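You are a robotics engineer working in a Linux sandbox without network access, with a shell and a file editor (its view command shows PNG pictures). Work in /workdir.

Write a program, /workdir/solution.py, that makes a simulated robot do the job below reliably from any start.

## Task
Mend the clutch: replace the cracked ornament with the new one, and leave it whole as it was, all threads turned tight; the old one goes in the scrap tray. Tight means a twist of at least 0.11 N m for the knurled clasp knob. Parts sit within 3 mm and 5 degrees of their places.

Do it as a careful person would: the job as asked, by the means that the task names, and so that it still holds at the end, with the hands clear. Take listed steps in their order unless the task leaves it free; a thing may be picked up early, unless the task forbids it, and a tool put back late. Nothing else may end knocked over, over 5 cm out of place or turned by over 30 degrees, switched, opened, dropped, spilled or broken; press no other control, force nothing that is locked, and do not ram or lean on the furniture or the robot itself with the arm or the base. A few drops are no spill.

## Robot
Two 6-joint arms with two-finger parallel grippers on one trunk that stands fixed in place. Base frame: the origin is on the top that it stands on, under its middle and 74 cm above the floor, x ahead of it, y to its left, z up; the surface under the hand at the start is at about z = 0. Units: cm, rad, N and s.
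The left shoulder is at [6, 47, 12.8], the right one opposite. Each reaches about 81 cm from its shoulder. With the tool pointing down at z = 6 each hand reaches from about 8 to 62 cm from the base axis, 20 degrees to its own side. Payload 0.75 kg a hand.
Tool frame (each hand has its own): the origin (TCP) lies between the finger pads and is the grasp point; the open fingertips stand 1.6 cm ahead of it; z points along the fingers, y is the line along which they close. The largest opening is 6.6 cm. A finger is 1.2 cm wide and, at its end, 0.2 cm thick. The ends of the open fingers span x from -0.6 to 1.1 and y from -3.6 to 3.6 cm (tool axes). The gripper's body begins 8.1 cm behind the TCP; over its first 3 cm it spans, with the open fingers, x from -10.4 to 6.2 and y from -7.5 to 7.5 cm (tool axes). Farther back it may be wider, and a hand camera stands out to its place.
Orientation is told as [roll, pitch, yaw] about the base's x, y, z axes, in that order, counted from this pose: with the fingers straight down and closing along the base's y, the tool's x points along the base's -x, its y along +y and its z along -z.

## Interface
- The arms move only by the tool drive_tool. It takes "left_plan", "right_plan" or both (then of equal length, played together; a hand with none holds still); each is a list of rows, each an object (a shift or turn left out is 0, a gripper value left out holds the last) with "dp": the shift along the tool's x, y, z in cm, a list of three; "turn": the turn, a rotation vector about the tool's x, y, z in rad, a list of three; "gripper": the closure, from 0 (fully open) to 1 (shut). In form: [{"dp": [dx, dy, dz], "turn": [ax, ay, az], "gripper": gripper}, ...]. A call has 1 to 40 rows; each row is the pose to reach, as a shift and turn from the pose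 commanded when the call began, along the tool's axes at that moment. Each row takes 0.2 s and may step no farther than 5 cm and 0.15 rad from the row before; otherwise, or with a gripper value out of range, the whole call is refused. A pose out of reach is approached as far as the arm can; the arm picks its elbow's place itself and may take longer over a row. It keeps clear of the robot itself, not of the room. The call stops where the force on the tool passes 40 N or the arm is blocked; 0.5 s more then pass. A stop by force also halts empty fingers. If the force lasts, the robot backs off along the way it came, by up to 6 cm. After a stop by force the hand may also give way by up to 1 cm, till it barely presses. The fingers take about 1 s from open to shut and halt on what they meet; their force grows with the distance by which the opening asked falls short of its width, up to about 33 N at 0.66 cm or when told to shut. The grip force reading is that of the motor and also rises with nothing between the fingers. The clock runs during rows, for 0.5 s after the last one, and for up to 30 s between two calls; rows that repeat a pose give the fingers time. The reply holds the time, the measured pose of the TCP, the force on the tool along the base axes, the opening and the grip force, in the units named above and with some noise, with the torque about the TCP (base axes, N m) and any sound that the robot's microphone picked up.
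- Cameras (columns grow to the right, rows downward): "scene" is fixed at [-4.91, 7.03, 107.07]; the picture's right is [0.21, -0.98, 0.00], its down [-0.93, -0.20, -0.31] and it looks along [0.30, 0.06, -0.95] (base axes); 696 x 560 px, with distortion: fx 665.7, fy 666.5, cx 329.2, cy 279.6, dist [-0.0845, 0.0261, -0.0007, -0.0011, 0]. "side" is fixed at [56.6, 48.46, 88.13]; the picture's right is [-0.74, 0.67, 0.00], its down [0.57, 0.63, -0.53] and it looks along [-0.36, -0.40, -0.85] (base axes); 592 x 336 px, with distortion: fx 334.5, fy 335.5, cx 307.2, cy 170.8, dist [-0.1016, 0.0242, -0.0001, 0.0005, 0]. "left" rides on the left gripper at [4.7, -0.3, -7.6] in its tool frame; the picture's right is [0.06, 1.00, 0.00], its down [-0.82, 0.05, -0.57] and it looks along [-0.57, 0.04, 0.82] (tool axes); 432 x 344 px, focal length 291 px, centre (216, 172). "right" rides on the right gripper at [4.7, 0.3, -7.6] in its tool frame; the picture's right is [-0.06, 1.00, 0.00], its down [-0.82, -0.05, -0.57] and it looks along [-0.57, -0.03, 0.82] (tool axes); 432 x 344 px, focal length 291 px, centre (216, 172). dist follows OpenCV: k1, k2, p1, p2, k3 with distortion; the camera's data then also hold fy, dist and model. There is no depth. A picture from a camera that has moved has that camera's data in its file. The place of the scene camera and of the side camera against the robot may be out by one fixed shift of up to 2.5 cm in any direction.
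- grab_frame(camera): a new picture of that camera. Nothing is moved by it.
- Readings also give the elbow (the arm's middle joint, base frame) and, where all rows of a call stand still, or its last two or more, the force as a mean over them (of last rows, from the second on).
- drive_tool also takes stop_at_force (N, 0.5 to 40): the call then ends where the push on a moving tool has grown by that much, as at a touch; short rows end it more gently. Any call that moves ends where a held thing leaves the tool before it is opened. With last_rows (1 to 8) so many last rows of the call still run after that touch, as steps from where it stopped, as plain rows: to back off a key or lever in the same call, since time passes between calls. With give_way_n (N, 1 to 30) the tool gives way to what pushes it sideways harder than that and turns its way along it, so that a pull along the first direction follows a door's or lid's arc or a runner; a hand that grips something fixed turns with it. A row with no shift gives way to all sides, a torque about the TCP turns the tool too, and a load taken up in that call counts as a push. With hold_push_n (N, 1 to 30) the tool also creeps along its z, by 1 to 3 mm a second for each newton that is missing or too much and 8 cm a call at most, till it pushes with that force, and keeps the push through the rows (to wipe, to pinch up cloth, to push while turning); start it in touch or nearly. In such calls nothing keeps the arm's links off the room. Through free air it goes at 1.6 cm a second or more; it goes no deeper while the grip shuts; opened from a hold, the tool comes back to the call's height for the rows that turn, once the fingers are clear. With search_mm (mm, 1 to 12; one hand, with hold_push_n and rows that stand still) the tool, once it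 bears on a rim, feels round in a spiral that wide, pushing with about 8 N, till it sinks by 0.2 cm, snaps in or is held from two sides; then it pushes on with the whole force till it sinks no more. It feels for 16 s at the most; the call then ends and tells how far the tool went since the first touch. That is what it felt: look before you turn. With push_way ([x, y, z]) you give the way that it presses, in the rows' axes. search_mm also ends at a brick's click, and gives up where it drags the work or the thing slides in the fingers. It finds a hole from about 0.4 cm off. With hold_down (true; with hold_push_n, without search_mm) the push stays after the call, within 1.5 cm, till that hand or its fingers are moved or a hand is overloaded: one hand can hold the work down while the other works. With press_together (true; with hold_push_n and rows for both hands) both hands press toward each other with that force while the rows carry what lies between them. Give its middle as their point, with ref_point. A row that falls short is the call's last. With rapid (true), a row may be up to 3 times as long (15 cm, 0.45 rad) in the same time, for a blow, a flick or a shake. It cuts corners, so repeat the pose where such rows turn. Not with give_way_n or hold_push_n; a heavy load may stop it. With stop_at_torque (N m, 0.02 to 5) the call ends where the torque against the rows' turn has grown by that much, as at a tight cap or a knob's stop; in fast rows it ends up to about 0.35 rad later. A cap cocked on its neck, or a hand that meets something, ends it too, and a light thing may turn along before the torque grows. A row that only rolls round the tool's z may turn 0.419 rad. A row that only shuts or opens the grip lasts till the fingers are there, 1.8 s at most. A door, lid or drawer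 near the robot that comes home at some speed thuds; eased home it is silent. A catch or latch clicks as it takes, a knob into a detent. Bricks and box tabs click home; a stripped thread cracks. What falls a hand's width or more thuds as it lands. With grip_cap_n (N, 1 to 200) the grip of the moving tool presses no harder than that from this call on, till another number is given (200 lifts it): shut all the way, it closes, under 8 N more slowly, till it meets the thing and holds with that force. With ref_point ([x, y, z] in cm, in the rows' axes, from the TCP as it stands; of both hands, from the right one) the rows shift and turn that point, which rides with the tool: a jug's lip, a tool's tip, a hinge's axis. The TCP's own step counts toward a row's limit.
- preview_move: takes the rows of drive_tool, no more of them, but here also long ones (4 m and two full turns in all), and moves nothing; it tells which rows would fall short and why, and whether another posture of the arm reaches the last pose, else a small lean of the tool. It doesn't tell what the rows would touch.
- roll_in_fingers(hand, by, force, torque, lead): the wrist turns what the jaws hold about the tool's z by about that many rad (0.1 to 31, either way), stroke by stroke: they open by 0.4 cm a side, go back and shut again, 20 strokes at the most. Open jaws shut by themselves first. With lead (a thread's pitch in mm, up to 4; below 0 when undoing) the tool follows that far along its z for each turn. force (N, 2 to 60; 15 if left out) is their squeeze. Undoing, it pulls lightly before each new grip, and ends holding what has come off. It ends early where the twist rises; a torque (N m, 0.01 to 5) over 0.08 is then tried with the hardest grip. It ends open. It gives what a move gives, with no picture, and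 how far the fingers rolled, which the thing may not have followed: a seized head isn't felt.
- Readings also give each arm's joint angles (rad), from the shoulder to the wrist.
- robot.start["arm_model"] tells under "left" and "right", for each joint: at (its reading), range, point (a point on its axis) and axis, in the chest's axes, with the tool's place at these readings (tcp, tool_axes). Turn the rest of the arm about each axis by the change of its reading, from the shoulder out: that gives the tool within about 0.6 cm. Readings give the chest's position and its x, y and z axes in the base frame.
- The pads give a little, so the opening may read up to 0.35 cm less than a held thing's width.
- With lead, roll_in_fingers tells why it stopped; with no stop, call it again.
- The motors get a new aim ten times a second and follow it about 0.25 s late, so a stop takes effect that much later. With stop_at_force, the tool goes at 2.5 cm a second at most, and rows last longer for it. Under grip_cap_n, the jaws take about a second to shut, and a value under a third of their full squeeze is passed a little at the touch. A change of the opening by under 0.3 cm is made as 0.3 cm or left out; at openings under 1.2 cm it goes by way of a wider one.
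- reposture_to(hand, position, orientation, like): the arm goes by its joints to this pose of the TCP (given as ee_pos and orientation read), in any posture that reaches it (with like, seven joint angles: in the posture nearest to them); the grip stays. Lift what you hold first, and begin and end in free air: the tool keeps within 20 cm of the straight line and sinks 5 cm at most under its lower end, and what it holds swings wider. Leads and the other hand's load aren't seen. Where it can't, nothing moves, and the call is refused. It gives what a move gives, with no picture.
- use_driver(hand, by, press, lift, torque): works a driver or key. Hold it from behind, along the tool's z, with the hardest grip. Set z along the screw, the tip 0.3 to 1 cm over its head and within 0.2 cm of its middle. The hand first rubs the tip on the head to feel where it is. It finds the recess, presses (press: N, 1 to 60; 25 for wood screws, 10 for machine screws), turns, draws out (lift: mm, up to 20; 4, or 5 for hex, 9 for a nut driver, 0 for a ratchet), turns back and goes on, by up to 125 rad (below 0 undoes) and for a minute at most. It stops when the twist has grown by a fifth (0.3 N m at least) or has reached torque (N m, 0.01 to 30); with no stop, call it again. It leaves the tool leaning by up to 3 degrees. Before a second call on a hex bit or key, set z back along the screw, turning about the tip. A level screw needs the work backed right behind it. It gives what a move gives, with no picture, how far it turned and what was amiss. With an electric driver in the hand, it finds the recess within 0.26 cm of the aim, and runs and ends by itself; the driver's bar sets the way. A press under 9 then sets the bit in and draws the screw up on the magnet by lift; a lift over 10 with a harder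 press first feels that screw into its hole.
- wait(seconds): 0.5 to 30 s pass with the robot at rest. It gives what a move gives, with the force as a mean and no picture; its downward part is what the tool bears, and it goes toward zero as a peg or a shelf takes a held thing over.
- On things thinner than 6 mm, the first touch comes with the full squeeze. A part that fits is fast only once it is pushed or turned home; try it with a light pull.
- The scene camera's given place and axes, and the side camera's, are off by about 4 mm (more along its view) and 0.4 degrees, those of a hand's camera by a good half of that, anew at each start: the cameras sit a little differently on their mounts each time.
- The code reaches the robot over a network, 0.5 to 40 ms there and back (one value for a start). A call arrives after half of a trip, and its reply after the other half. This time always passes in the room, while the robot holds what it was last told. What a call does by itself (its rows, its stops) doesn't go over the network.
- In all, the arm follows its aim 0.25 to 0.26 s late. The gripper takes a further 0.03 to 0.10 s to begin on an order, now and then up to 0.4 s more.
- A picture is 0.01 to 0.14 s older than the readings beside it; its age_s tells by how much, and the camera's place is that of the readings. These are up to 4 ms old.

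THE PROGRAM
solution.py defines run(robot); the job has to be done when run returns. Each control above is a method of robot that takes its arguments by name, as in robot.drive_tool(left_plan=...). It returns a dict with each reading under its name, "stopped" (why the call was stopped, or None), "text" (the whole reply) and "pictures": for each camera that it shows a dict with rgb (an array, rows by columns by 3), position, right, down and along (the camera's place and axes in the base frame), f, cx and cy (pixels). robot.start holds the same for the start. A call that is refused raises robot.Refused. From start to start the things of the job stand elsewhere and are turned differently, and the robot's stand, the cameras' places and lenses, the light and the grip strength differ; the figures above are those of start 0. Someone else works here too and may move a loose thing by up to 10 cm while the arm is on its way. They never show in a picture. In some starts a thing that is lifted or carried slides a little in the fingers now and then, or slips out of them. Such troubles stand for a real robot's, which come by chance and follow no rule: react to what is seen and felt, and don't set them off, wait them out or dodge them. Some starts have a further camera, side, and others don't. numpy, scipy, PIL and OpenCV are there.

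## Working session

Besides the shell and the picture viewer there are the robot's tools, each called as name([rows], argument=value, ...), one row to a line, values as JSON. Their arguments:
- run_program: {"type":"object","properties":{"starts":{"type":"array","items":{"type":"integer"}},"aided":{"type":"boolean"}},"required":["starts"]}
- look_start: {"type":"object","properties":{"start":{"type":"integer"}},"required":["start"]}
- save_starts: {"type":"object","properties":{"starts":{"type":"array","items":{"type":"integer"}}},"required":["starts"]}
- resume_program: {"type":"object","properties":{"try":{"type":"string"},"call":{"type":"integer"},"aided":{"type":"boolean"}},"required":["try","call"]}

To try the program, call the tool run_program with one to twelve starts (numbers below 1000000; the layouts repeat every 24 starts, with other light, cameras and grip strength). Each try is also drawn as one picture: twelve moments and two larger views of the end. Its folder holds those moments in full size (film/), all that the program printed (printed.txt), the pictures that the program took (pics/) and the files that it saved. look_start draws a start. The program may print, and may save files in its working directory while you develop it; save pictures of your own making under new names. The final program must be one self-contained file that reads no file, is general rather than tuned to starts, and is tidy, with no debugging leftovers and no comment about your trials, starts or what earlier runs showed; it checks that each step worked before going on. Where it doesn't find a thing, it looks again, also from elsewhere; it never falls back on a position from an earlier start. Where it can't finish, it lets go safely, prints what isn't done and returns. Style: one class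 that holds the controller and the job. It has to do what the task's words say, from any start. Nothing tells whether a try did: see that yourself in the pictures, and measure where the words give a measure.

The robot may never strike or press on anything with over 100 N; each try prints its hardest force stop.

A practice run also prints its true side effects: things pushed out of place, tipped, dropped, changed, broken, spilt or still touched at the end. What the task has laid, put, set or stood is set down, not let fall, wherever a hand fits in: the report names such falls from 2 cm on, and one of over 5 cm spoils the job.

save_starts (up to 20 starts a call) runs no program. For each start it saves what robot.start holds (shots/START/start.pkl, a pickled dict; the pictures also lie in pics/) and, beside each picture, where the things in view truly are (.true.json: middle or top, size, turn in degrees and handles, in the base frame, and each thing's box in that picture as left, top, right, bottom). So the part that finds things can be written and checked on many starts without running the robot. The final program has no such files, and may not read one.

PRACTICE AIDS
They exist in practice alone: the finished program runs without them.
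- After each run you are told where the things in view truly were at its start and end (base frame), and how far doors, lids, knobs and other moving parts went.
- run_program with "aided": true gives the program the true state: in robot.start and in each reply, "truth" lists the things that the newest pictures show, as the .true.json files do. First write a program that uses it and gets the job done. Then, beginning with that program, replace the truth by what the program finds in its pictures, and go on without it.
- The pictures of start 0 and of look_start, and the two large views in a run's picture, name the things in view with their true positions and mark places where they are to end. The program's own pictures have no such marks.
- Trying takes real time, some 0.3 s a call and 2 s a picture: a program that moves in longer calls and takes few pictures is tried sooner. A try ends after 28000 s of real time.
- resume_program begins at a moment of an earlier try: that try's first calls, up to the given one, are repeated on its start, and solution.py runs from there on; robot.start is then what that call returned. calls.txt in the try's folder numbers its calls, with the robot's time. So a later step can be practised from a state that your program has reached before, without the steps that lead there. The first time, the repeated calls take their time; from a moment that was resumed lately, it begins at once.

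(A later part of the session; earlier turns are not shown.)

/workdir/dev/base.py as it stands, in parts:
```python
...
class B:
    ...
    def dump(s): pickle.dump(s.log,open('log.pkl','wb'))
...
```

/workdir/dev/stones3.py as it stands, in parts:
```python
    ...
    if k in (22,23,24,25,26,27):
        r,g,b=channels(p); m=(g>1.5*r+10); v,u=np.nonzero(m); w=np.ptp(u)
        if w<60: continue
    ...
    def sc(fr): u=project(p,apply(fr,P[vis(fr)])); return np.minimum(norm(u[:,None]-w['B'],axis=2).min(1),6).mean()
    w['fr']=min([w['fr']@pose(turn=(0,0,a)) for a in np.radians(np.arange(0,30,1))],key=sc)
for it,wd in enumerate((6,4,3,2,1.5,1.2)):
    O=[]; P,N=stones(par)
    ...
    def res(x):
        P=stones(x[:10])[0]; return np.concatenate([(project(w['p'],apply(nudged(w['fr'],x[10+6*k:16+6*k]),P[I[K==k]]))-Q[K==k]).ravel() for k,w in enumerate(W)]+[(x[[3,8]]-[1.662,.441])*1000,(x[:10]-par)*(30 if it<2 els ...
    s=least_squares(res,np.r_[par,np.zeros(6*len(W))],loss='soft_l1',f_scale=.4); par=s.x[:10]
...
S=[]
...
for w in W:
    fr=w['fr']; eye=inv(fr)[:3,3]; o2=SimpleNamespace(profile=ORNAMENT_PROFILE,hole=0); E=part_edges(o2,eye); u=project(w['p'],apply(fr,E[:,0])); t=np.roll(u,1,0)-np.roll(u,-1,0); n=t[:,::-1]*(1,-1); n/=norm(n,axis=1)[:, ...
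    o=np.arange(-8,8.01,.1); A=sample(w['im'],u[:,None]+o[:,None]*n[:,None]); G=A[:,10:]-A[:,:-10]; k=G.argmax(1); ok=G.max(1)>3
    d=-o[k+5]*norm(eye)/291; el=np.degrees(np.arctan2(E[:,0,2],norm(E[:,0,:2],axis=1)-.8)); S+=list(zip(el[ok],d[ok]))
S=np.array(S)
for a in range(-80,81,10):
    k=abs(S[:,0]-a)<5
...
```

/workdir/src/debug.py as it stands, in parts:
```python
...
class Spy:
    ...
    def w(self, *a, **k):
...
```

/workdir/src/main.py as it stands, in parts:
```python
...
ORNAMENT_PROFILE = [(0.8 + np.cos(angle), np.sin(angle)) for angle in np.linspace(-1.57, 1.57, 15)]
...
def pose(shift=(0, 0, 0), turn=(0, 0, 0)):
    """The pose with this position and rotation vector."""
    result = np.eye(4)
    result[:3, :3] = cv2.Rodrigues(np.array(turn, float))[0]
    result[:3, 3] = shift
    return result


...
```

View /workdir/dev/g0.png

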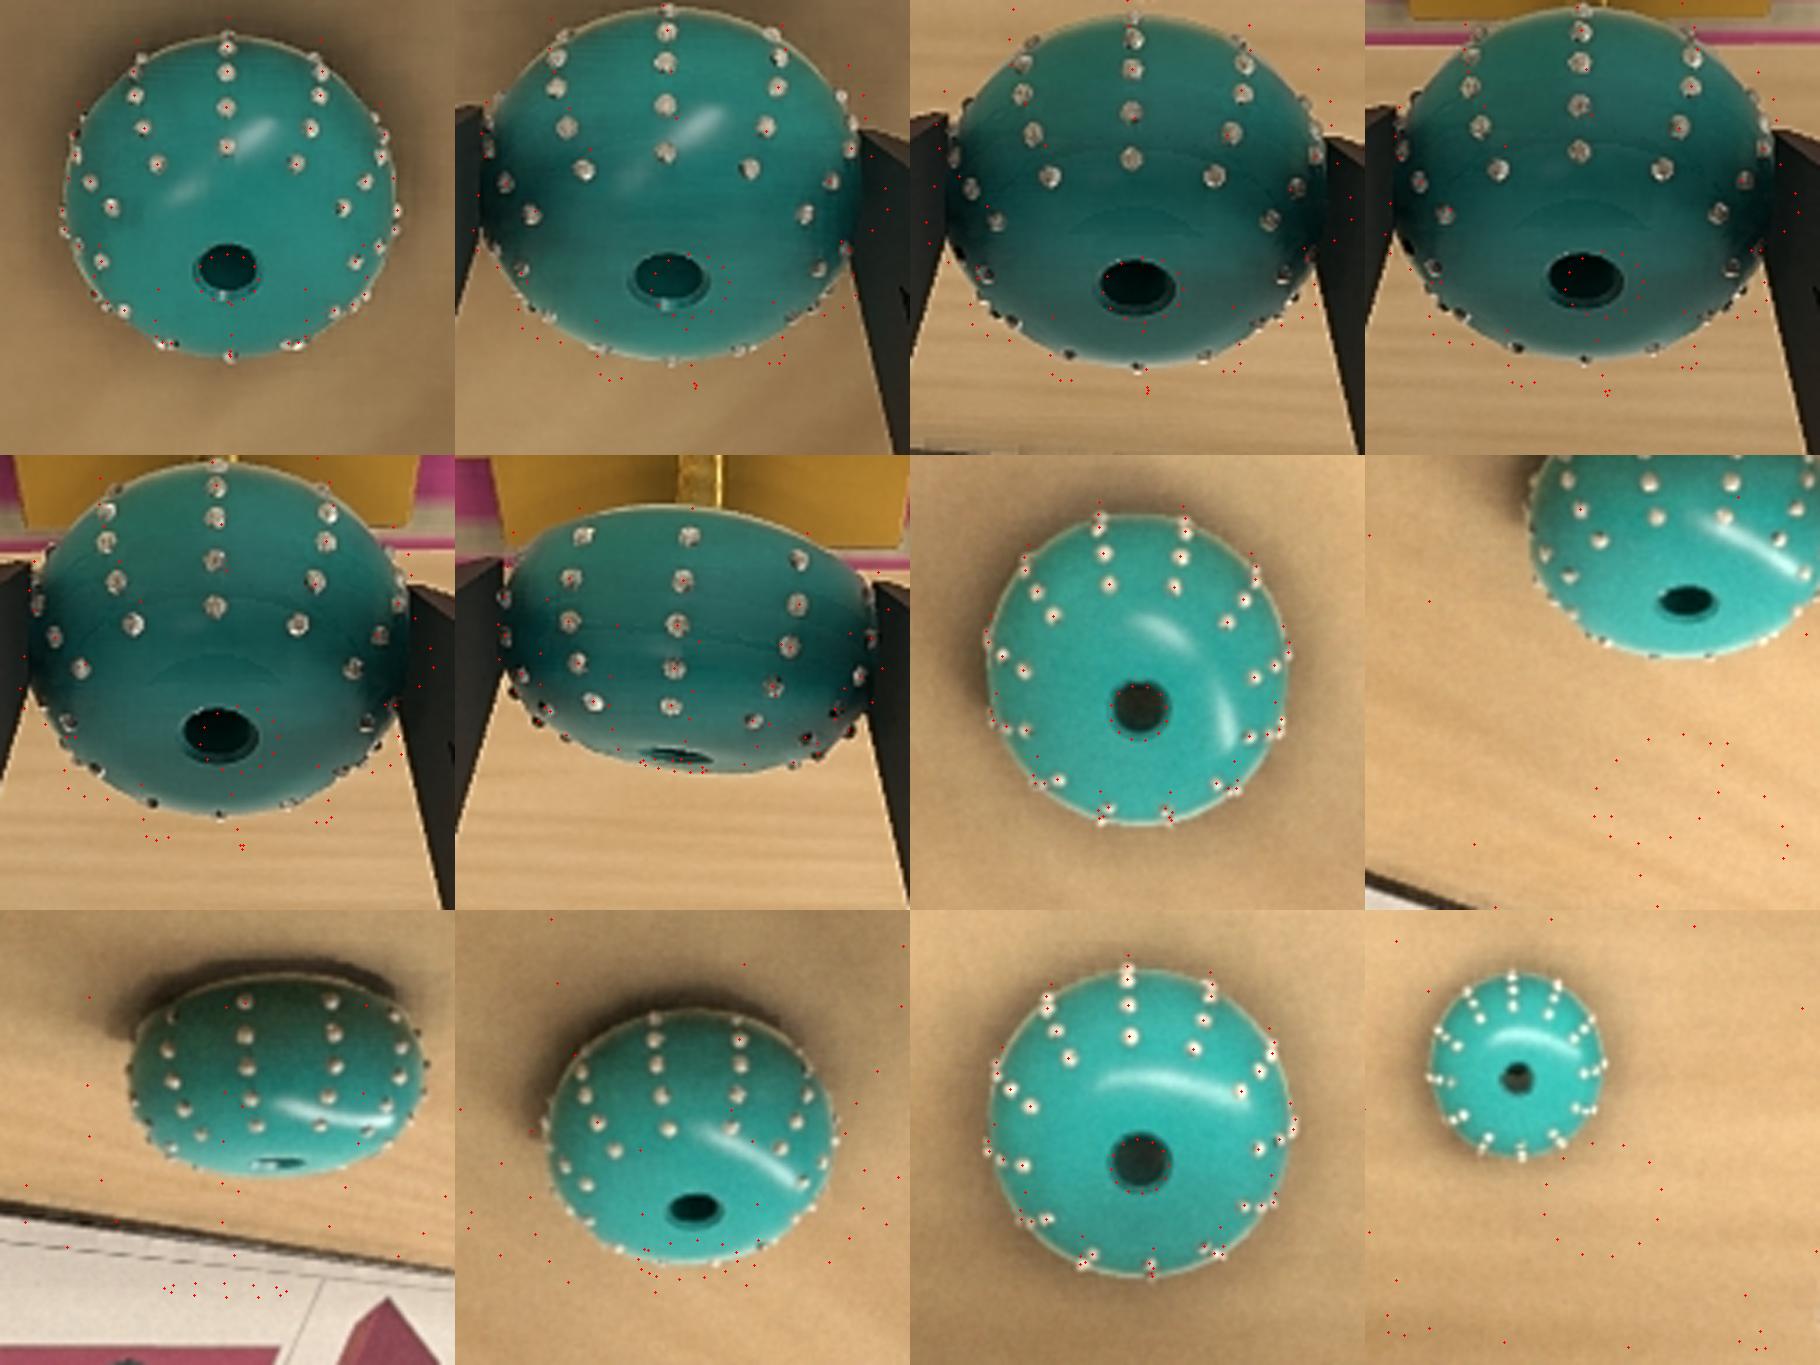

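```bash
cd /workdir/dev; python3 - <<'EOF'
s=open('stones3.py').read()
s=s.replace("W=[]\n","W=[]\nORNAMENT_PROFILE=[(.8,-1),(1.4,-.85),(1.7,-.68),(1.83,-.5),(1.87,-.21),(1.81,.13),(1.62,.43),(1.37,.68),(.95,.88),(.4,1.)]\n")
s=s.replace("m=(g>1.5*r+10); v,u=np.nonzero(m)","m=(g>1.5*r+10); n_,lab,stt,_=cv2.connectedComponentsWithStats(m.astype(np.uint8)); v,u=np.nonzero(lab==1+stt[1:,4].argmax())")
s=s.replace("    w['fr']=min([w['fr']@pose(turn=(0,0,a)) for a in np.radians(np.arange(0,30,1))],key=sc)","    w['fr']=min([pose((0,dy,dz))@w['fr']@pose(turn=(0,0,a)) for a in np.radians(np.arange(0,30,1)) for dy in (-.1,-.05,0,.05,.1) for dz in (-.3,0,.3)],key=sc); print(round(sc(w['fr']),2),end=' ')")
s=s.replace("x[10:]])","x[10:]*3])").replace("(6,4,3,2,1.5,1.2)","(4,3,3,2,1.5,1.2)").replace("hole=0); E","hole=0); E").replace("np.degrees(np.arctan2(E[:,0,2],norm(E[:,0,:2],axis=1)-.8)); S+=","np.degrees(np.arctan2(E[:,0,2],norm(E[:,0,:2],axis=1))); S+=")
s=s.split("for a in range(-80")[0]+"""
for r,z in ORNAMENT_PROFILE:
    k=abs(S[:,0]-np.degrees(np.arctan2(z,r)))<3
    if k.sum()>3: print((r,z),k.sum(),np.quantile(S[k,1],[.25,.5,.75]))
pickle.dump(W,open('W.pkl','wb'))
"""
open('stones3.py','w').write(s)
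EOF
python3 stones3.py
```

```text
1.26 1.49 1.52 1.68 1.49 1.41 1.19 1.08 1.95 1.07 0.96 [ 1.846  1.912  1.862  1.662  1.379 -0.614 -0.22   0.137  0.441  0.693] 0.15196903099511871 [22 22 22 21 22 20 25 22 21 23 26] [ 7 30 54 72 83]
[ 1.846  1.909  1.86   1.662  1.378 -0.619 -0.222  0.138  0.441  0.693] 0.14780332562757081 [23 21 21 21 21 20 24 24 20 22 26] [10 31 53 68 81]
[ 1.845  1.908  1.86   1.662  1.378 -0.623 -0.223  0.137  0.441  0.692] 0.15187700344144162 [23 21 21 21 21 20 24 24 20 23 26] [11 31 53 68 81]
[ 1.844  1.909  1.86   1.662  1.379 -0.623 -0.222  0.137  0.441  0.693] 0.13653241551338624 [21 21 21 21 21 20 23 23 20 22 25] [11 31 52 65 79]
[ 1.844  1.908  1.859  1.662  1.379 -0.623 -0.223  0.137  0.441  0.694] 0.12876542034577199 [21 21 21 21 21 20 23 22 20 21 25] [11 30 51 65 79]
[ 1.846  1.907  1.859  1.662  1.38  -0.623 -0.223  0.137  0.441  0.695] 0.12334359692360408 [21 21 21 21 21 20 23 21 20 21 23] [11 29 50 64 79]
(1.4, -0.85) 17 [0.193 0.214 0.217]
(1.7, -0.68) 7 [0.154 0.158 0.177]
(1.83, -0.5) 101 [-0.036  0.01   0.062]
(1.87, -0.21) 74 [-0.063 -0.037 -0.022]
(1.81, 0.13) 110 [-0.027 -0.002  0.009]
(1.62, 0.43) 72 [0.008 0.025 0.038]
(1.37, 0.68) 90 [0.021 0.034 0.041]
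(0.95, 0.88) 12 [-0.024 -0.018 -0.01 ]
(0.4, 1.0) 9 [-0.045 -0.041 -0.032]
```

View /workdir/dev/g0.png

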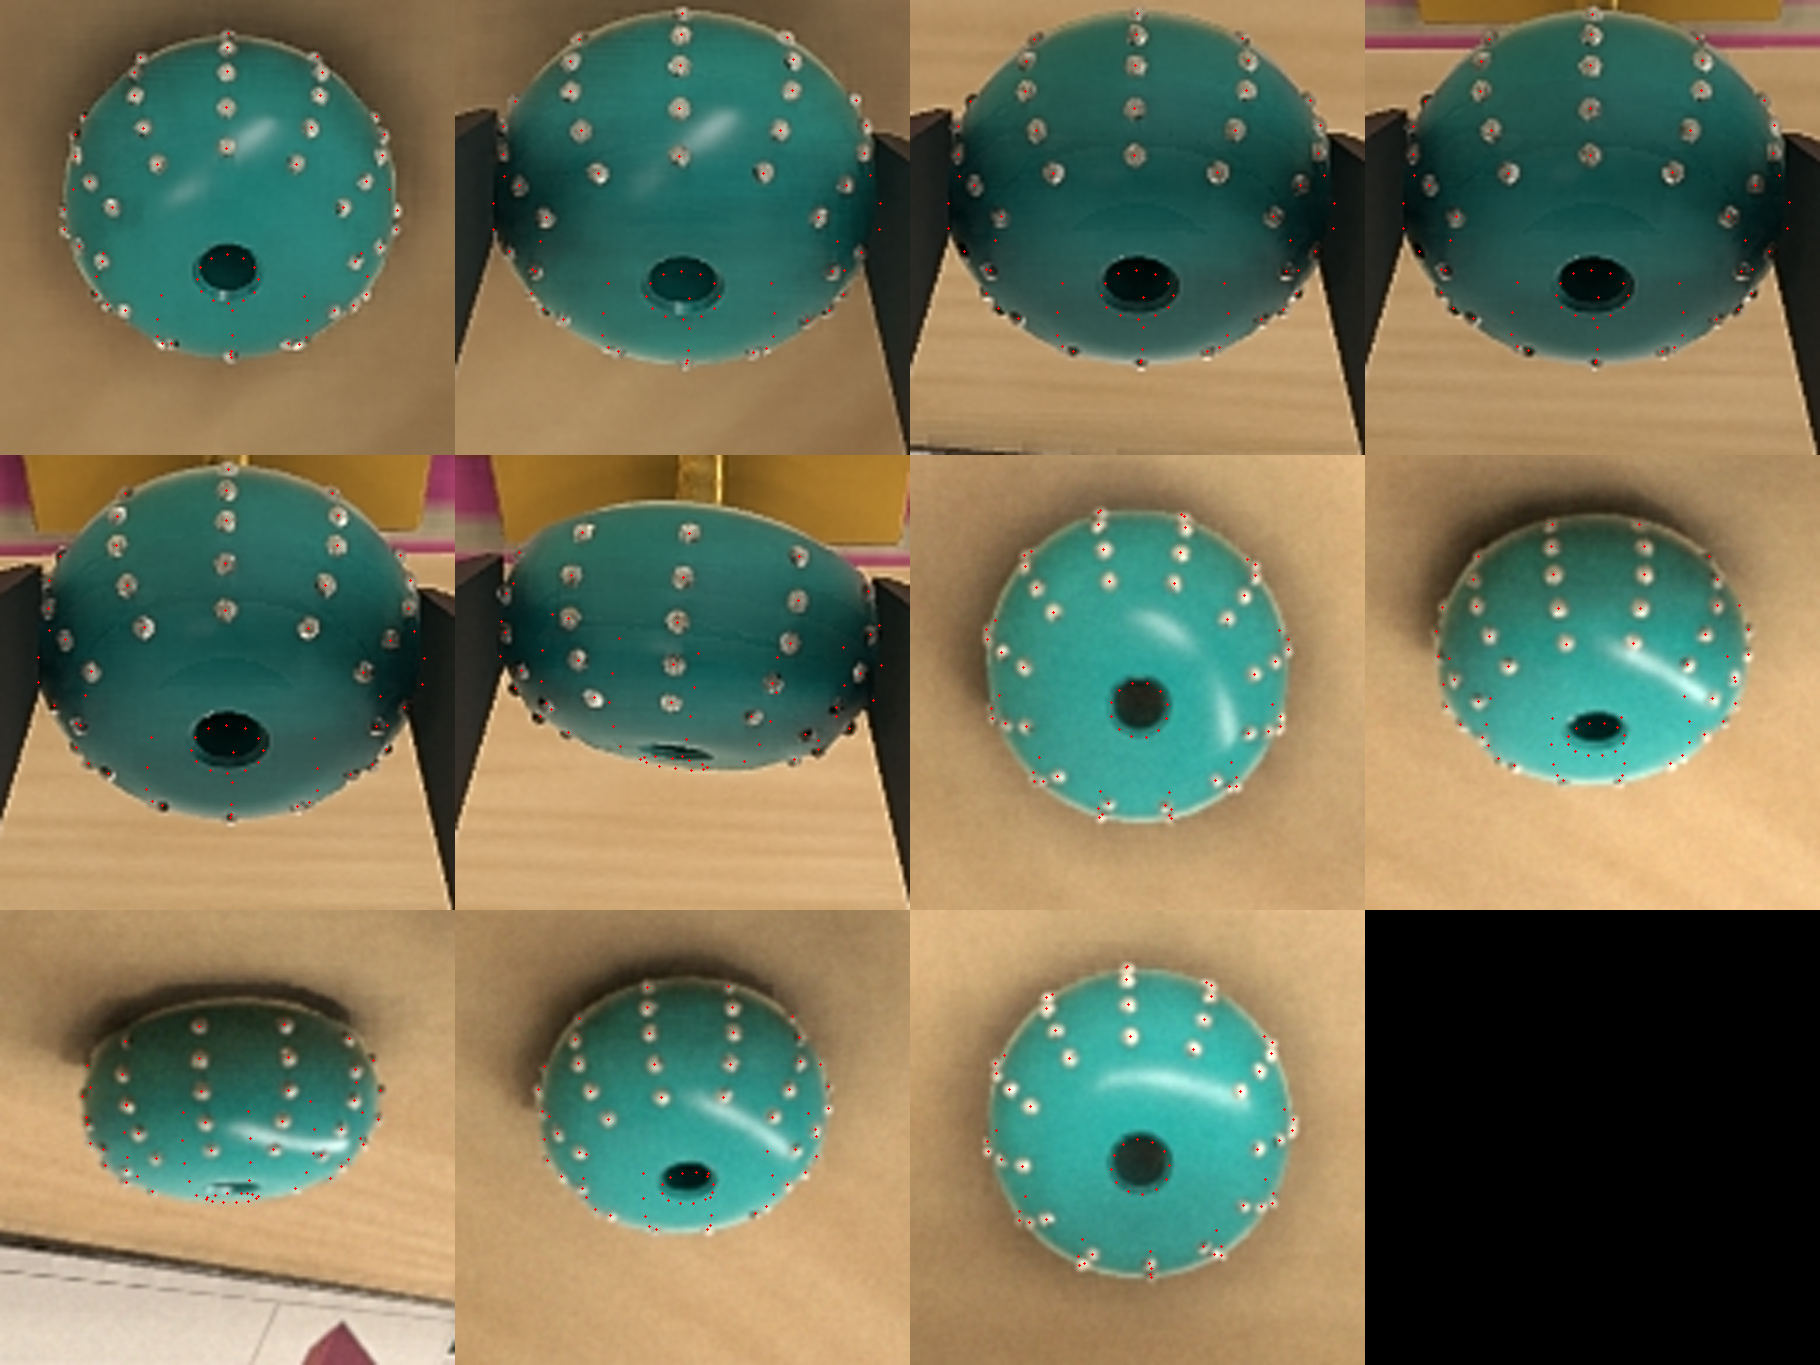

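```bash
cd /workdir; ls; ls runs src dev; sed -n 1,480p src/main.py
```

```text
__pycache__
dev
pics
runs
shots
solution.py
src
start0
dev:
V.pkl
V2.pkl
V3.pkl
W.pkl
ba.py
ba2.py
ba3.py
base.py
col.py
common.py
fing.py
fitgeo.py
g0.png
g1.png
g2.png
g3.png
geo.py
h.png
hy.py
kin.py
l.png
lg.py
stones.py
stones2.py
stones3.py
t_survey.py

runs:
003_start0
004_start0
005_start0
006_start0
007_start0
008_start0
008_start10
008_start16
008_start21
009_start0
010_start0

src:
a_prims.py
debug.py
main.py
mk.sh
"""Replace the cracked ornament on a box clutch and screw its clasp knob back on.

Units are cm, rad and N; poses are 4 x 4 matrices. The joint readings are only roughly true, so
each arm is calibrated on pictures of the clutch and then steered by what its own camera sees.
"""
from itertools import product
from types import SimpleNamespace

import cv2
import numpy as np
from numpy.linalg import inv, norm, solve
from scipy.linalg import block_diag
from scipy.ndimage import map_coordinates
from scipy.spatial.transform import Rotation

# The clutch, in its own frame: x along it, z up its stud, the origin on the plate at the stud's foot.
PLATE_HEIGHT, PLATE_X, PLATE_Y = 12.1, 2.452, 1.326
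HALF_LENGTH, HALF_WIDTH, TOP, FILLET = 8.426, 2.365, -0.52, 0.738
TOP_STRIPES = ((-1.015, 0.345), (1.261, 1.837))
SIDE_STRIPES = ((-1.839, 1), (-3.122, -1), (-6.792, 1))
STUD_LENGTH, THREAD_LENGTH, PITCH = 2.7, 0.5, 0.08
TRAY_SIZE, TRAY_FLOOR = (14.0, 11.0), 0.4

# The loose parts are solids of revolution, 2 cm high: (radius, height) about their middles.
HALF_HEIGHT = 1.0
ORNAMENT_PROFILE = [(0.8 + np.cos(angle), np.sin(angle)) for angle in np.linspace(-1.57, 1.57, 15)]
KNOB_PROFILE = [(0.7, -1.0), (1.225, -0.7), (1.225, 0.35), (1.05, 0.4), (0.9, 0.6), (0.65, 0.8),
                (0.35, 0.92), (0.01, 0.96)]

# The gripper, in the tool frame: the outline of an open finger, and boxes round the whole hand.
FINGER = np.array([(0.955, 5.0, -0.1), (0.895, 3.3, 1.51), (-0.142, 3.3, 1.52), (-0.806, 3.3, -2.43)])
HAND_BOXES = (((-0.6, -3.7, 0.0), (1.1, 3.7, 1.6)), ((-1.2, -5.5, -4.0), (1.5, 5.5, -1.5)),
              ((-3.0, -7.5, -12.0), (3.0, 7.5, -7.0)), ((-10.4, -2.8, -14.0), (6.2, 2.8, -8.1)))
FULL_OPENING = 6.6
TRAVEL_HEIGHT = 20.5
STROKE = 5.2

# Colours, as ranges of log(green / red), log(blue / green) and brightness.
COLOURS = {
    'pink': ((-2.0, 0.08, 50), (-0.5, 1.0, 255)),
    'red': ((-2.0, -0.5, 40), (-0.55, 0.03, 255)),
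    'turquoise': ((0.45, -0.3, 45), (3.0, 0.2, 255)),
    'teal': ((0.06, -0.3, 60), (0.45, 0.08, 255)),
    'gold': ((-0.65, -3.0, 50), (-0.05, -0.62, 255)),
    'wood': ((-0.33, -0.52, 60), (-0.08, -0.2, 255)),
    'paper': ((-0.15, -0.19, 100), (0.06, 0.06, 255)),
}


# ---------------------------------------------------------------------------------- geometry

def pose(shift=(0, 0, 0), turn=(0, 0, 0)):
    """The pose with this position and rotation vector."""
    result = np.eye(4)
    result[:3, :3] = cv2.Rodrigues(np.array(turn, float))[0]
    result[:3, 3] = shift
    return result


def nudged(frame, change):
    """A pose after a shift and a turn along its own axes."""
    return frame @ pose(change[:3], change[3:])


def raised(frame, height):
    return pose((0, 0, height)) @ frame


def turn_of(frame):
    return Rotation.from_matrix(frame[:3, :3]).as_rotvec()


def apply(frame, points):
    return np.asarray(points, float) @ frame[:3, :3].T + frame[:3, 3]


def spread(shift, turn):
    """The covariance of a pose with these standard deviations."""
    return np.diag(np.r_[np.broadcast_to(shift, 3), np.broadcast_to(turn, 3)] ** 2)


def hand_pose(point, yaw, lean, held=(0, 0, 0)):
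    """The tool pose that has `held` at `point`, pointing down and by `lean` toward `yaw`."""
    return pose(point, (0, 0, yaw)) @ pose(turn=(0, np.pi - lean, 0)) @ pose(-np.array(held))


def box_distance(points, frame, half_size):
    """The signed distance of points from a box."""
    beyond = abs(apply(inv(frame), points)) - half_size
    return norm(np.maximum(beyond, 0), axis=-1) + np.minimum(beyond.max(-1), 0)


def chain(arm, angles):
    """The tool pose at these joint angles, and each joint's axis and a point on it."""
    frame, axes, points = arm.chest, [], []
    for axis, point, angle in zip(arm.axes, arm.points, angles - arm.zero):
        axes.append(frame[:3, :3] @ axis)
        points.append(apply(frame, point))
        step = pose(turn=axis * angle)
        step[:3, 3] = point - step[:3, :3] @ point
        frame = frame @ step
    return frame @ arm.tool, np.array(axes), np.array(points)


def forward(arm, angles):
    return chain(arm, angles)[0]


def inverse(arm, target, angles):
    """The joint angles near `angles` that bring the tool closest to the pose `target`."""
    for _ in range(20):
        frame, axes, points = chain(arm, angles)
        miss = np.r_[(target - frame)[:3, 3] / 30, turn_of(target @ inv(frame))]
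        if norm(miss) < 1e-5:
            break
        slope = np.hstack([np.cross(axes, frame[:3, 3] - points) / 30, axes])
        step = solve(slope @ slope.T + 1e-4 * np.eye(6), slope @ miss)
        angles = angles + step / max(1, 2 * abs(step).max())
    return angles


def bearing(arm, point):
    """The direction in which the arm reaches out to a point."""
    return np.arctan2(point[1] - arm.points[0][1], point[0] - arm.points[0][0])


def posture(arm, target):
    """Joint angles for the pose `target`, well clear of the arm's limits, or None."""
    waist = -bearing(arm, target[:3, 3])
    roll = np.angle(np.exp(1j * (np.arctan2(-target[0, 1], target[1, 1]) + waist)))
    angles = inverse(arm, target, np.array([waist, 0.2, 1.4, 0, 1.5, roll]))
    easy = angles[2] > 0.35 and abs(angles[3]) < 1.1 and 0.45 < angles[4] < 2.05 and abs(angles[5]) < 2.85
    return angles if easy and abs(forward(arm, angles) - target).max() < 0.01 else None


def line(arm, start, end, step):
    """Joint angles along a straight tool path, along which the last joint turns evenly."""
    first, last = (forward(arm, np.r_[angles[:5], 0]) for angles in (start, end))
    shift, turn = (last - first)[:3, 3], turn_of(inv(first) @ last)
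    count = int(max(norm(shift) / step, (norm(turn) + abs(end[5] - start[5])) / 0.13)) + 1
    path = []
    for share in np.arange(1, count) / count:
        guess = start + share * (end - start)
        angles = inverse(arm, pose(share * shift) @ first @ pose(turn=share * turn), np.r_[guess[:5], 0])
        path.append(angles + np.r_[np.zeros(5), guess[5]])
    return path + [end]


# ------------------------------------------------------------------------------------ vision

def camera_pose(picture):
    frame = pose(picture['position'])
    axes = np.column_stack([picture[key] for key in ('right', 'down', 'along')])
    frame[:3, :3] = Rotation.from_matrix(axes).as_matrix()
    return frame


def project(picture, points):
    """Pixels of points that are given in the camera's frame."""
    x, y = np.moveaxis(np.clip(points[..., :2] / np.maximum(points[..., 2:], 0.01), -1.4, 1.4), -1, 0)
    if 'dist' in picture:
        k1, k2, p1, p2, k3 = picture['dist']
        r2 = x * x + y * y
        gain = 1 + r2 * (k1 + r2 * (k2 + r2 * k3))
        x, y = (x * gain + 2 * p1 * x * y + p2 * (r2 + 2 * x * x),
                y * gain + 2 * p2 * x * y + p1 * (r2 + 2 * y * y))
    return np.stack([picture['cx'] - 0.5 + picture['f'] * x,
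                     picture['cy'] - 0.5 + picture.get('fy', picture['f']) * y], axis=-1)


def sample(image, pixels):
    return map_coordinates(image, [pixels[..., 1], pixels[..., 0]], order=1, mode='nearest')


def channels(picture):
    """Red, green and blue, lightly smoothed."""
    return np.moveaxis(cv2.GaussianBlur(picture['rgb'].astype(np.float32), (0, 0), 0.7), -1, 0)


def overhead(picture, camera, centre, reach, cell):
    """The picture redrawn as a map of the level plane through `centre`."""
    count = int(reach / cell)
    ticks = np.arange(-count, count + 1) * cell
    points = np.dstack(np.meshgrid(ticks, ticks, 0)) + centre
    pixels = project(picture, apply(inv(camera), points)).astype(np.float32)
    red, green, blue = (cv2.remap(channel, pixels, None, cv2.INTER_LINEAR) for channel in channels(picture))
    tints = np.dstack([np.log((green + 8) / (red + 8)), np.log((blue + 8) / (green + 8)),
                       np.max([red, green, blue], axis=0)])
    return SimpleNamespace(points=points, tints=tints, cell=cell)


def coloured(view, colour):
    low, high = COLOURS[colour]
    return ((view.tints >= low) & (view.tints <= high)).all(-1).astype(np.uint8)


def disc(view, radius):
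    return cv2.getStructuringElement(cv2.MORPH_ELLIPSE, (2 * round(radius / view.cell) + 1,) * 2)


def patches(view, colour, smallest, largest):
    """Middles of the patches of a colour, the largest first, leaving out those printed on paper."""
    mask = cv2.morphologyEx(coloured(view, colour), cv2.MORPH_CLOSE, disc(view, 0.6))
    count, labels, stats, _ = cv2.connectedComponentsWithStats(mask)
    areas, paper, found = stats[:, cv2.CC_STAT_AREA] * view.cell ** 2, coloured(view, 'paper'), []
    for label in sorted(range(1, count), key=lambda label: -areas[label]):
        if smallest < areas[label] < largest:
            patch = (labels == label).astype(np.uint8)
            around = cv2.dilate(patch, disc(view, 2.5)) > patch
            if paper[around].mean() < 0.2 and coloured(view, 'wood')[around].mean() > 0.1:
                found.append(view.points[patch > 0].mean(0))
    return found


def match(view, evidence, shape, reach, yaws):
    """The score and level pose at which the pattern `shape(x, y)` fits the map of evidence best."""
    count = int(reach / view.cell)
    x, y = np.meshgrid(*[np.arange(-count, count + 1) * view.cell] * 2)
    best = (-np.inf, None)
    for yaw in yaws:
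        pattern = shape(x * np.cos(yaw) + y * np.sin(yaw), y * np.cos(yaw) - x * np.sin(yaw))
        scores = cv2.matchTemplate(evidence.astype(np.float32), pattern.astype(np.float32), cv2.TM_CCORR)
        _, score, _, (column, row) = cv2.minMaxLoc(scores / abs(pattern).sum())
        if score > best[0]:
            best = score, pose(view.points[row + count, column + count], (0, 0, yaw))
    return best


def clutch_pattern(x, y):
    """The clutch from above: positive where it is pink, negative where it is not."""
    pink = (abs(x) < HALF_LENGTH) & (abs(y) < HALF_WIDTH) & ((abs(x) > PLATE_X) | (abs(y) > 1.9))
    for low, high in TOP_STRIPES:
        pink &= (y < low) | (y > high)
    return 2.0 * pink - ((abs(x) < HALF_LENGTH + 1.2) & (abs(y) < HALF_WIDTH + 0.5))


def tray_pattern(x, y):
    beyond = np.maximum(abs(x) - TRAY_SIZE[0] / 2, abs(y) - TRAY_SIZE[1] / 2)
    return 2.0 * (beyond < 0) - (beyond < 2)


def edge(start, end, inward, count):
    """Points on a straight edge, as rows of [point, direction along it, direction inward]."""
    start, end = np.array(start, float), np.array(end, float)
    return np.array([[start + step * (end - start), end - start, inward]
                     for step in (np.arange(count) + 0.5) / count])


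def grazing(centre, eye, side):
    """In a plane: the outward normal where a ray from `eye` grazes a fillet round `centre`."""
    way = np.subtract(eye, centre)
    angle = np.arctan2(way[1], way[0]) - side * np.arccos(min(FILLET / norm(way), 1))
    return np.array([np.cos(angle), np.sin(angle)])


def clutch_edges(eye):
    """The borders of the clutch's pink cloth as seen from `eye`, but for those its parts may hide."""
    rows = []
    for side in (-1, 1):
        for stripe in TOP_STRIPES:
            for y, way in zip(stripe, (-1, 1)):
                rows.append(edge((side * 2.9, y, TOP), (side * 7.5, y, TOP), (0, way, 0), 12))
        y, z = side * PLATE_Y, TOP * (side * eye[1] > PLATE_Y)
        rows.append(edge((-2.25, y, z), (2.25, y, z), (0, side, 0), 14))
        x, z = side * PLATE_X, TOP * (side * eye[0] > PLATE_X)
        rows.append(edge((x, 0.5, z), (x, 1.2, z), (side, 0, 0), 4))
        if side * eye[1] < HALF_WIDTH - 0.3:
            centre = (side * (HALF_WIDTH - FILLET), TOP - FILLET)
            normal = grazing(centre, eye[1:], side)
            y, z = centre + FILLET * normal
            rows.append(edge((-7.6, y, z), (7.6, y, z), (0, *-normal), 30))
        if side * eye[0] < HALF_LENGTH - 0.3:
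            centre = (side * (HALF_LENGTH - FILLET), TOP - FILLET)
            normal = grazing(centre, eye[::2], side)
            x, z = centre + FILLET * normal
            for low, high in ((-1.8, -1.2), (0.5, 1.2)):
                rows.append(edge((x, low, z), (x, high, z), (-normal[0], 0, -normal[1]), 4))
        if abs(eye[1]) > HALF_WIDTH + 2 and side * eye[0] < HALF_LENGTH - 1:
            near = np.sign(eye[1])
            centre = (side * (HALF_LENGTH - FILLET), near * (HALF_WIDTH - FILLET))
            normal = grazing(centre, eye[:2], side * near)
            x, y = centre + FILLET * normal
            rows.append(edge((x, y, -3.4), (x, y, -6.4), (*-normal, 0), 6))
    for z, way in SIDE_STRIPES[:2]:
        if -eye[1] - HALF_WIDTH > 0.15 * (eye[2] - z):
            rows.append(edge((-7.5, -HALF_WIDTH, z), (7.5, -HALF_WIDTH, z), (0, 0, way), 24))
    rows = np.concatenate(rows)
    return rows[~hidden(rows[:, 0], eye, (0, 0, 1), (2.15, 2.15, 1.45))
                & ~hidden(rows[:, 0], eye, (0, 0, 3), (1.6, 1.6, 1.4))]


def hidden(points, eye, centre, radii):
    """Which points an ellipsoid hides from `eye`."""
    start, way = (points - centre) / radii, (eye - points) / radii
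    share = np.clip(-(start * way).sum(1) / (way * way).sum(1), 0, 1)
    return norm(start + share[:, None] * way, axis=1) < 1


def part_edges(part, eye):
    """The outline of a loose part as seen from `eye`, with the mouth of its hole if it has one."""
    angles = np.linspace(0, 2 * np.pi, 96, endpoint=False)
    ring = np.column_stack([np.cos(angles), np.sin(angles), 0 * angles])
    points = np.concatenate([ring * radius + (0, 0, z) for radius, z in part.profile])
    rays = Rotation.align_vectors([(0, 0, 1)], [eye])[0].apply(eye - points)
    flat = (100 * rays[:, :2] / rays[:, 2:]).astype(np.float32)
    hull = cv2.convexHull(flat, returnPoints=False).ravel()
    hull = np.r_[hull, hull[0]]
    lengths = np.r_[0, np.cumsum(norm(np.diff(flat[hull], axis=0), axis=1))]
    steps = np.linspace(0, lengths[-1], 80, endpoint=False)
    outline = np.column_stack([np.interp(steps, lengths, column) for column in points[hull].T])
    rows = [np.stack([outline, np.roll(outline, 1, 0) - np.roll(outline, -1, 0), -outline], axis=1)]
    if part.hole and eye[2] > 0.3 * norm(eye):
        mouth = ring[::6]
        rows.append(np.stack([mouth * part.hole + (0, 0, HALF_HEIGHT), np.roll(mouth, 4, 0), mouth], axis=1))
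    return np.concatenate(rows)


def finger_edges(_eye):
    """The outline of the two open fingers."""
    rows = []
    for side in (-1, 1):
        outer, near, far, back = FINGER * (1, side, 1)
        rows += [edge(near, outer, (-1, 0, 0), 10), edge(near, far, (0, side, 0), 10),
                 edge(far, back, (1, 0, 0), 14)]
    return np.concatenate(rows)


def fit_edges(picture, image, model, place, prior, widths, start=None, usable=None):
    """Fit the parameters x of `place(x)`, a thing's pose in the camera, to the edges in `image`.

    `model(eye)` lists the edges seen from a point, and `image` rises toward their inside. `prior`
    is the covariance of x about zero; `widths` are the search ranges in pixels, round by round.
    """
    x, information = np.zeros(len(prior)) if start is None else start, inv(prior)
    for width in widths:
        frame = place(x)
        points, along, inward = model(inv(frame)[:3, 3]).transpose(1, 0, 2)
        pixels, ahead, inside = (project(picture, apply(frame, points + 1e-3 * way)) for way in (0, along, inward))
        normals = (ahead - pixels)[:, ::-1] * (1, -1)
        normals *= (np.sign(((inside - pixels) * normals).sum(1)) / (norm(normals, axis=1) + 1e-12))[:, None]
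        offsets = np.arange(-width - 1, width + 1.1, 0.5)
        profiles = sample(image, pixels[:, None] + offsets[:, None] * normals[:, None])
        slopes = profiles[:, 2:] - profiles[:, :-2]
        peaks = slopes[:, 1:-1].argmax(1) + 1
        before, peak, after = (slopes[np.arange(len(peaks)), peaks + k] for k in (-1, 0, 1))
        finer = 0.25 * (before - after) / np.minimum(before + after - 2 * peak, -1e-9)
        shifts = offsets[peaks + 1] + np.clip(finer, -0.5, 0.5)
        found = pixels + shifts[:, None] * normals
        seen = ((pixels > 3) & (pixels < np.array(image.shape[::-1]) - 4)).all(1)
        if usable is not None:
            seen &= usable(apply(frame, points), found)
        good = seen & (peak > 1) & (abs(shifts) < width)

        def misses(values):
            return ((project(picture, apply(place(values), points)) - found) * normals).sum(1)[good]

        miss = misses(x)
        slope = np.column_stack([misses(x + step) - miss for step in np.eye(len(x)) * 1e-5]) / 1e-5
        for _ in range(4):
            weighted = slope.T / (1 + (4 * miss / width) ** 2) / (0.3 * width) ** 2
            curvature = information + weighted @ slope
            x = x - solve(curvature, information @ x + weighted @ miss)
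            miss = misses(x)
    hits = int((abs(miss) < 0.8).sum())
    return SimpleNamespace(x=x, covariance=inv(curvature), hits=hits, share=hits / max(seen.sum(), 1))


# ------------------------------------------------------------------------------------- robot

class ClutchMender:
    """The controller of both arms, and the job. A step that fails raises RuntimeError."""

    def __init__(self, robot):
        self.robot = robot
        self.reading = robot.start
        self.arms = [self.make_arm(name) for name in ('left', 'right')]
        self.cameras = {name: np.zeros(3) for name in ('scene', 'side') if name in robot.start['pictures']}
        self.clutch = self.tray = self.table = None
        ornament = dict(profile=ORNAMENT_PROFILE, width=3.6, hole=0.33, grip=(0.2, 0, 0.95), seat=1.0)
        self.old = SimpleNamespace(name='cracked ornament', colour='teal', **ornament)
        self.new = SimpleNamespace(name='new ornament', colour='turquoise', **ornament)
        self.knob = SimpleNamespace(name='knob', colour='gold', profile=KNOB_PROFILE, width=2.45, hole=0,
                                    grip=(0, 0, 0.85), seat=3.0)
        self.hand_points = np.concatenate([
            list(product(*(np.linspace(a, b, int((b - a) / 2) + 2) for a, b in zip(low, high))))
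            for low, high in HAND_BOXES])

    def make_arm(self, name):
        start = self.robot.start
        model = start['arm_model'][name]
        joints = [index for index, axis in enumerate(model['axis']) if any(axis)]
        axes, points, zero = (np.array(model[key], float)[joints] for key in ('axis', 'point', 'at'))
        arm = SimpleNamespace(
            name=name, joints=joints, axes=axes / norm(axes, axis=1)[:, None], points=points, zero=zero,
            chest=pose(start['chest position']),
            tool=pose(model['tcp'], turn_of(np.transpose(model['tool_axes']))),
            offsets=np.zeros(6), lag=np.zeros(6), clutch=None, doubt=None, floor=0.0, part=None, held=None)
        arm.command = self.angles(arm)
        arm.mount = inv(forward(arm, zero)) @ camera_pose(start['pictures'][name])
        arm.home = posture(arm, hand_pose((28, 0.96 * points[0][1], 28), 0, 0))
        return arm

    # Readings

    def angles(self, arm):
        return np.array(self.reading[arm.name + '_joint angles'])[arm.joints]

    def tool(self, arm):
        """Where the tool truly is, as far as the calibration tells."""
        return forward(arm, self.angles(arm) + arm.offsets)

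    def opening(self, arm):
        return self.reading[arm.name + '_opening']

    def grab(self, camera):
        return self.robot.grab_frame(camera=camera)['pictures'][camera]

    def holds(self, arm, part):
        return abs(self.opening(arm) - part.width) < 0.5 and self.reading[arm.name + '_grasp_force'] > 3

    # Moving

    def drive(self, arm, rows, **options):
        """Play rows; tells whether they ran to their end."""
        self.reading = self.robot.drive_tool(**{arm.name + '_plan': rows}, **options)
        if self.reading['stopped']:
            arm.command = self.angles(arm)
        return not self.reading['stopped']

    def follow(self, arm, command, step=3.0):
        """Take the commanded pose in a straight line to that of these joint angles."""
        path = line(arm, arm.command, command, step)
        for first in range(0, len(path), 20):
            origin = inv(forward(arm, arm.command))
            frames = [origin @ forward(arm, angles) for angles in path[first:first + 20]]
            arm.command = path[first:first + 20][-1]
            rows = [{'dp': frame[:3, 3].tolist(), 'turn': turn_of(frame).tolist()} for frame in frames]
            finished = self.drive(arm, rows + rows[-1:] * (len(rows) > 2))
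            if arm.part and not self.holds(arm, arm.part):
                raise RuntimeError(f'the {arm.part.name} slipped out of the fingers')
            if not finished:
                raise RuntimeError(f'the {arm.name} arm was stopped: {self.reading["stopped"]}')

    def move(self, arm, goal, step=3.0):
        """Go to true joint angles, allowing for the sag that was last met."""
        self.follow(arm, goal - arm.offsets + arm.lag, step)

    def shift(self, arm, rise):
        """Move the commanded pose truly up or down."""
        angles = self.angles(arm) + arm.offsets
        self.follow(arm, arm.command + inverse(arm, raised(self.tool(arm), rise), angles) - angles, 1.0)

    def settle(self, arm, target, tolerance=0.15):
        """Go to a nearby pose, and work off what sag and friction leave of the way."""
        goal = inverse(arm, target, self.angles(arm) + arm.offsets)
        self.move(arm, goal, 1.5)
        stuck = np.zeros(6, bool)
        for _ in range(8):
            miss = inv(target) @ self.tool(arm)
            if norm(miss[:3, 3]) < tolerance and norm(turn_of(miss)[:2]) < tolerance / 15:
                return
            before = self.angles(arm)
            error = goal - arm.offsets - before
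            arm.lag = np.clip(arm.lag + error + stuck * np.clip(error, -0.003, 0.003), -0.08, 0.08)
            self.move(arm, goal)
            stuck = abs(self.angles(arm) - before) < 0.001
        if norm((self.tool(arm) - target)[:3, 3]) > 1:
            raise RuntimeError(f'the {arm.name} arm does not get to its place')

    def centre(self, arm, point, target, tolerance=0.04):
        """Bring a point of the tool onto the z axis of `target` by the waist and the wrist alone.

        These two joints have the least friction, and the others stay ready to go on as they came.
        """
        fine, stuck = [0, 4], np.zeros(2, bool)
        for _ in range(8):
            before = self.angles(arm)
            frame, axes, points = chain(arm, before + arm.offsets)
            miss = apply(inv(target) @ frame, point)[:2]
            if norm(miss) < tolerance:
```

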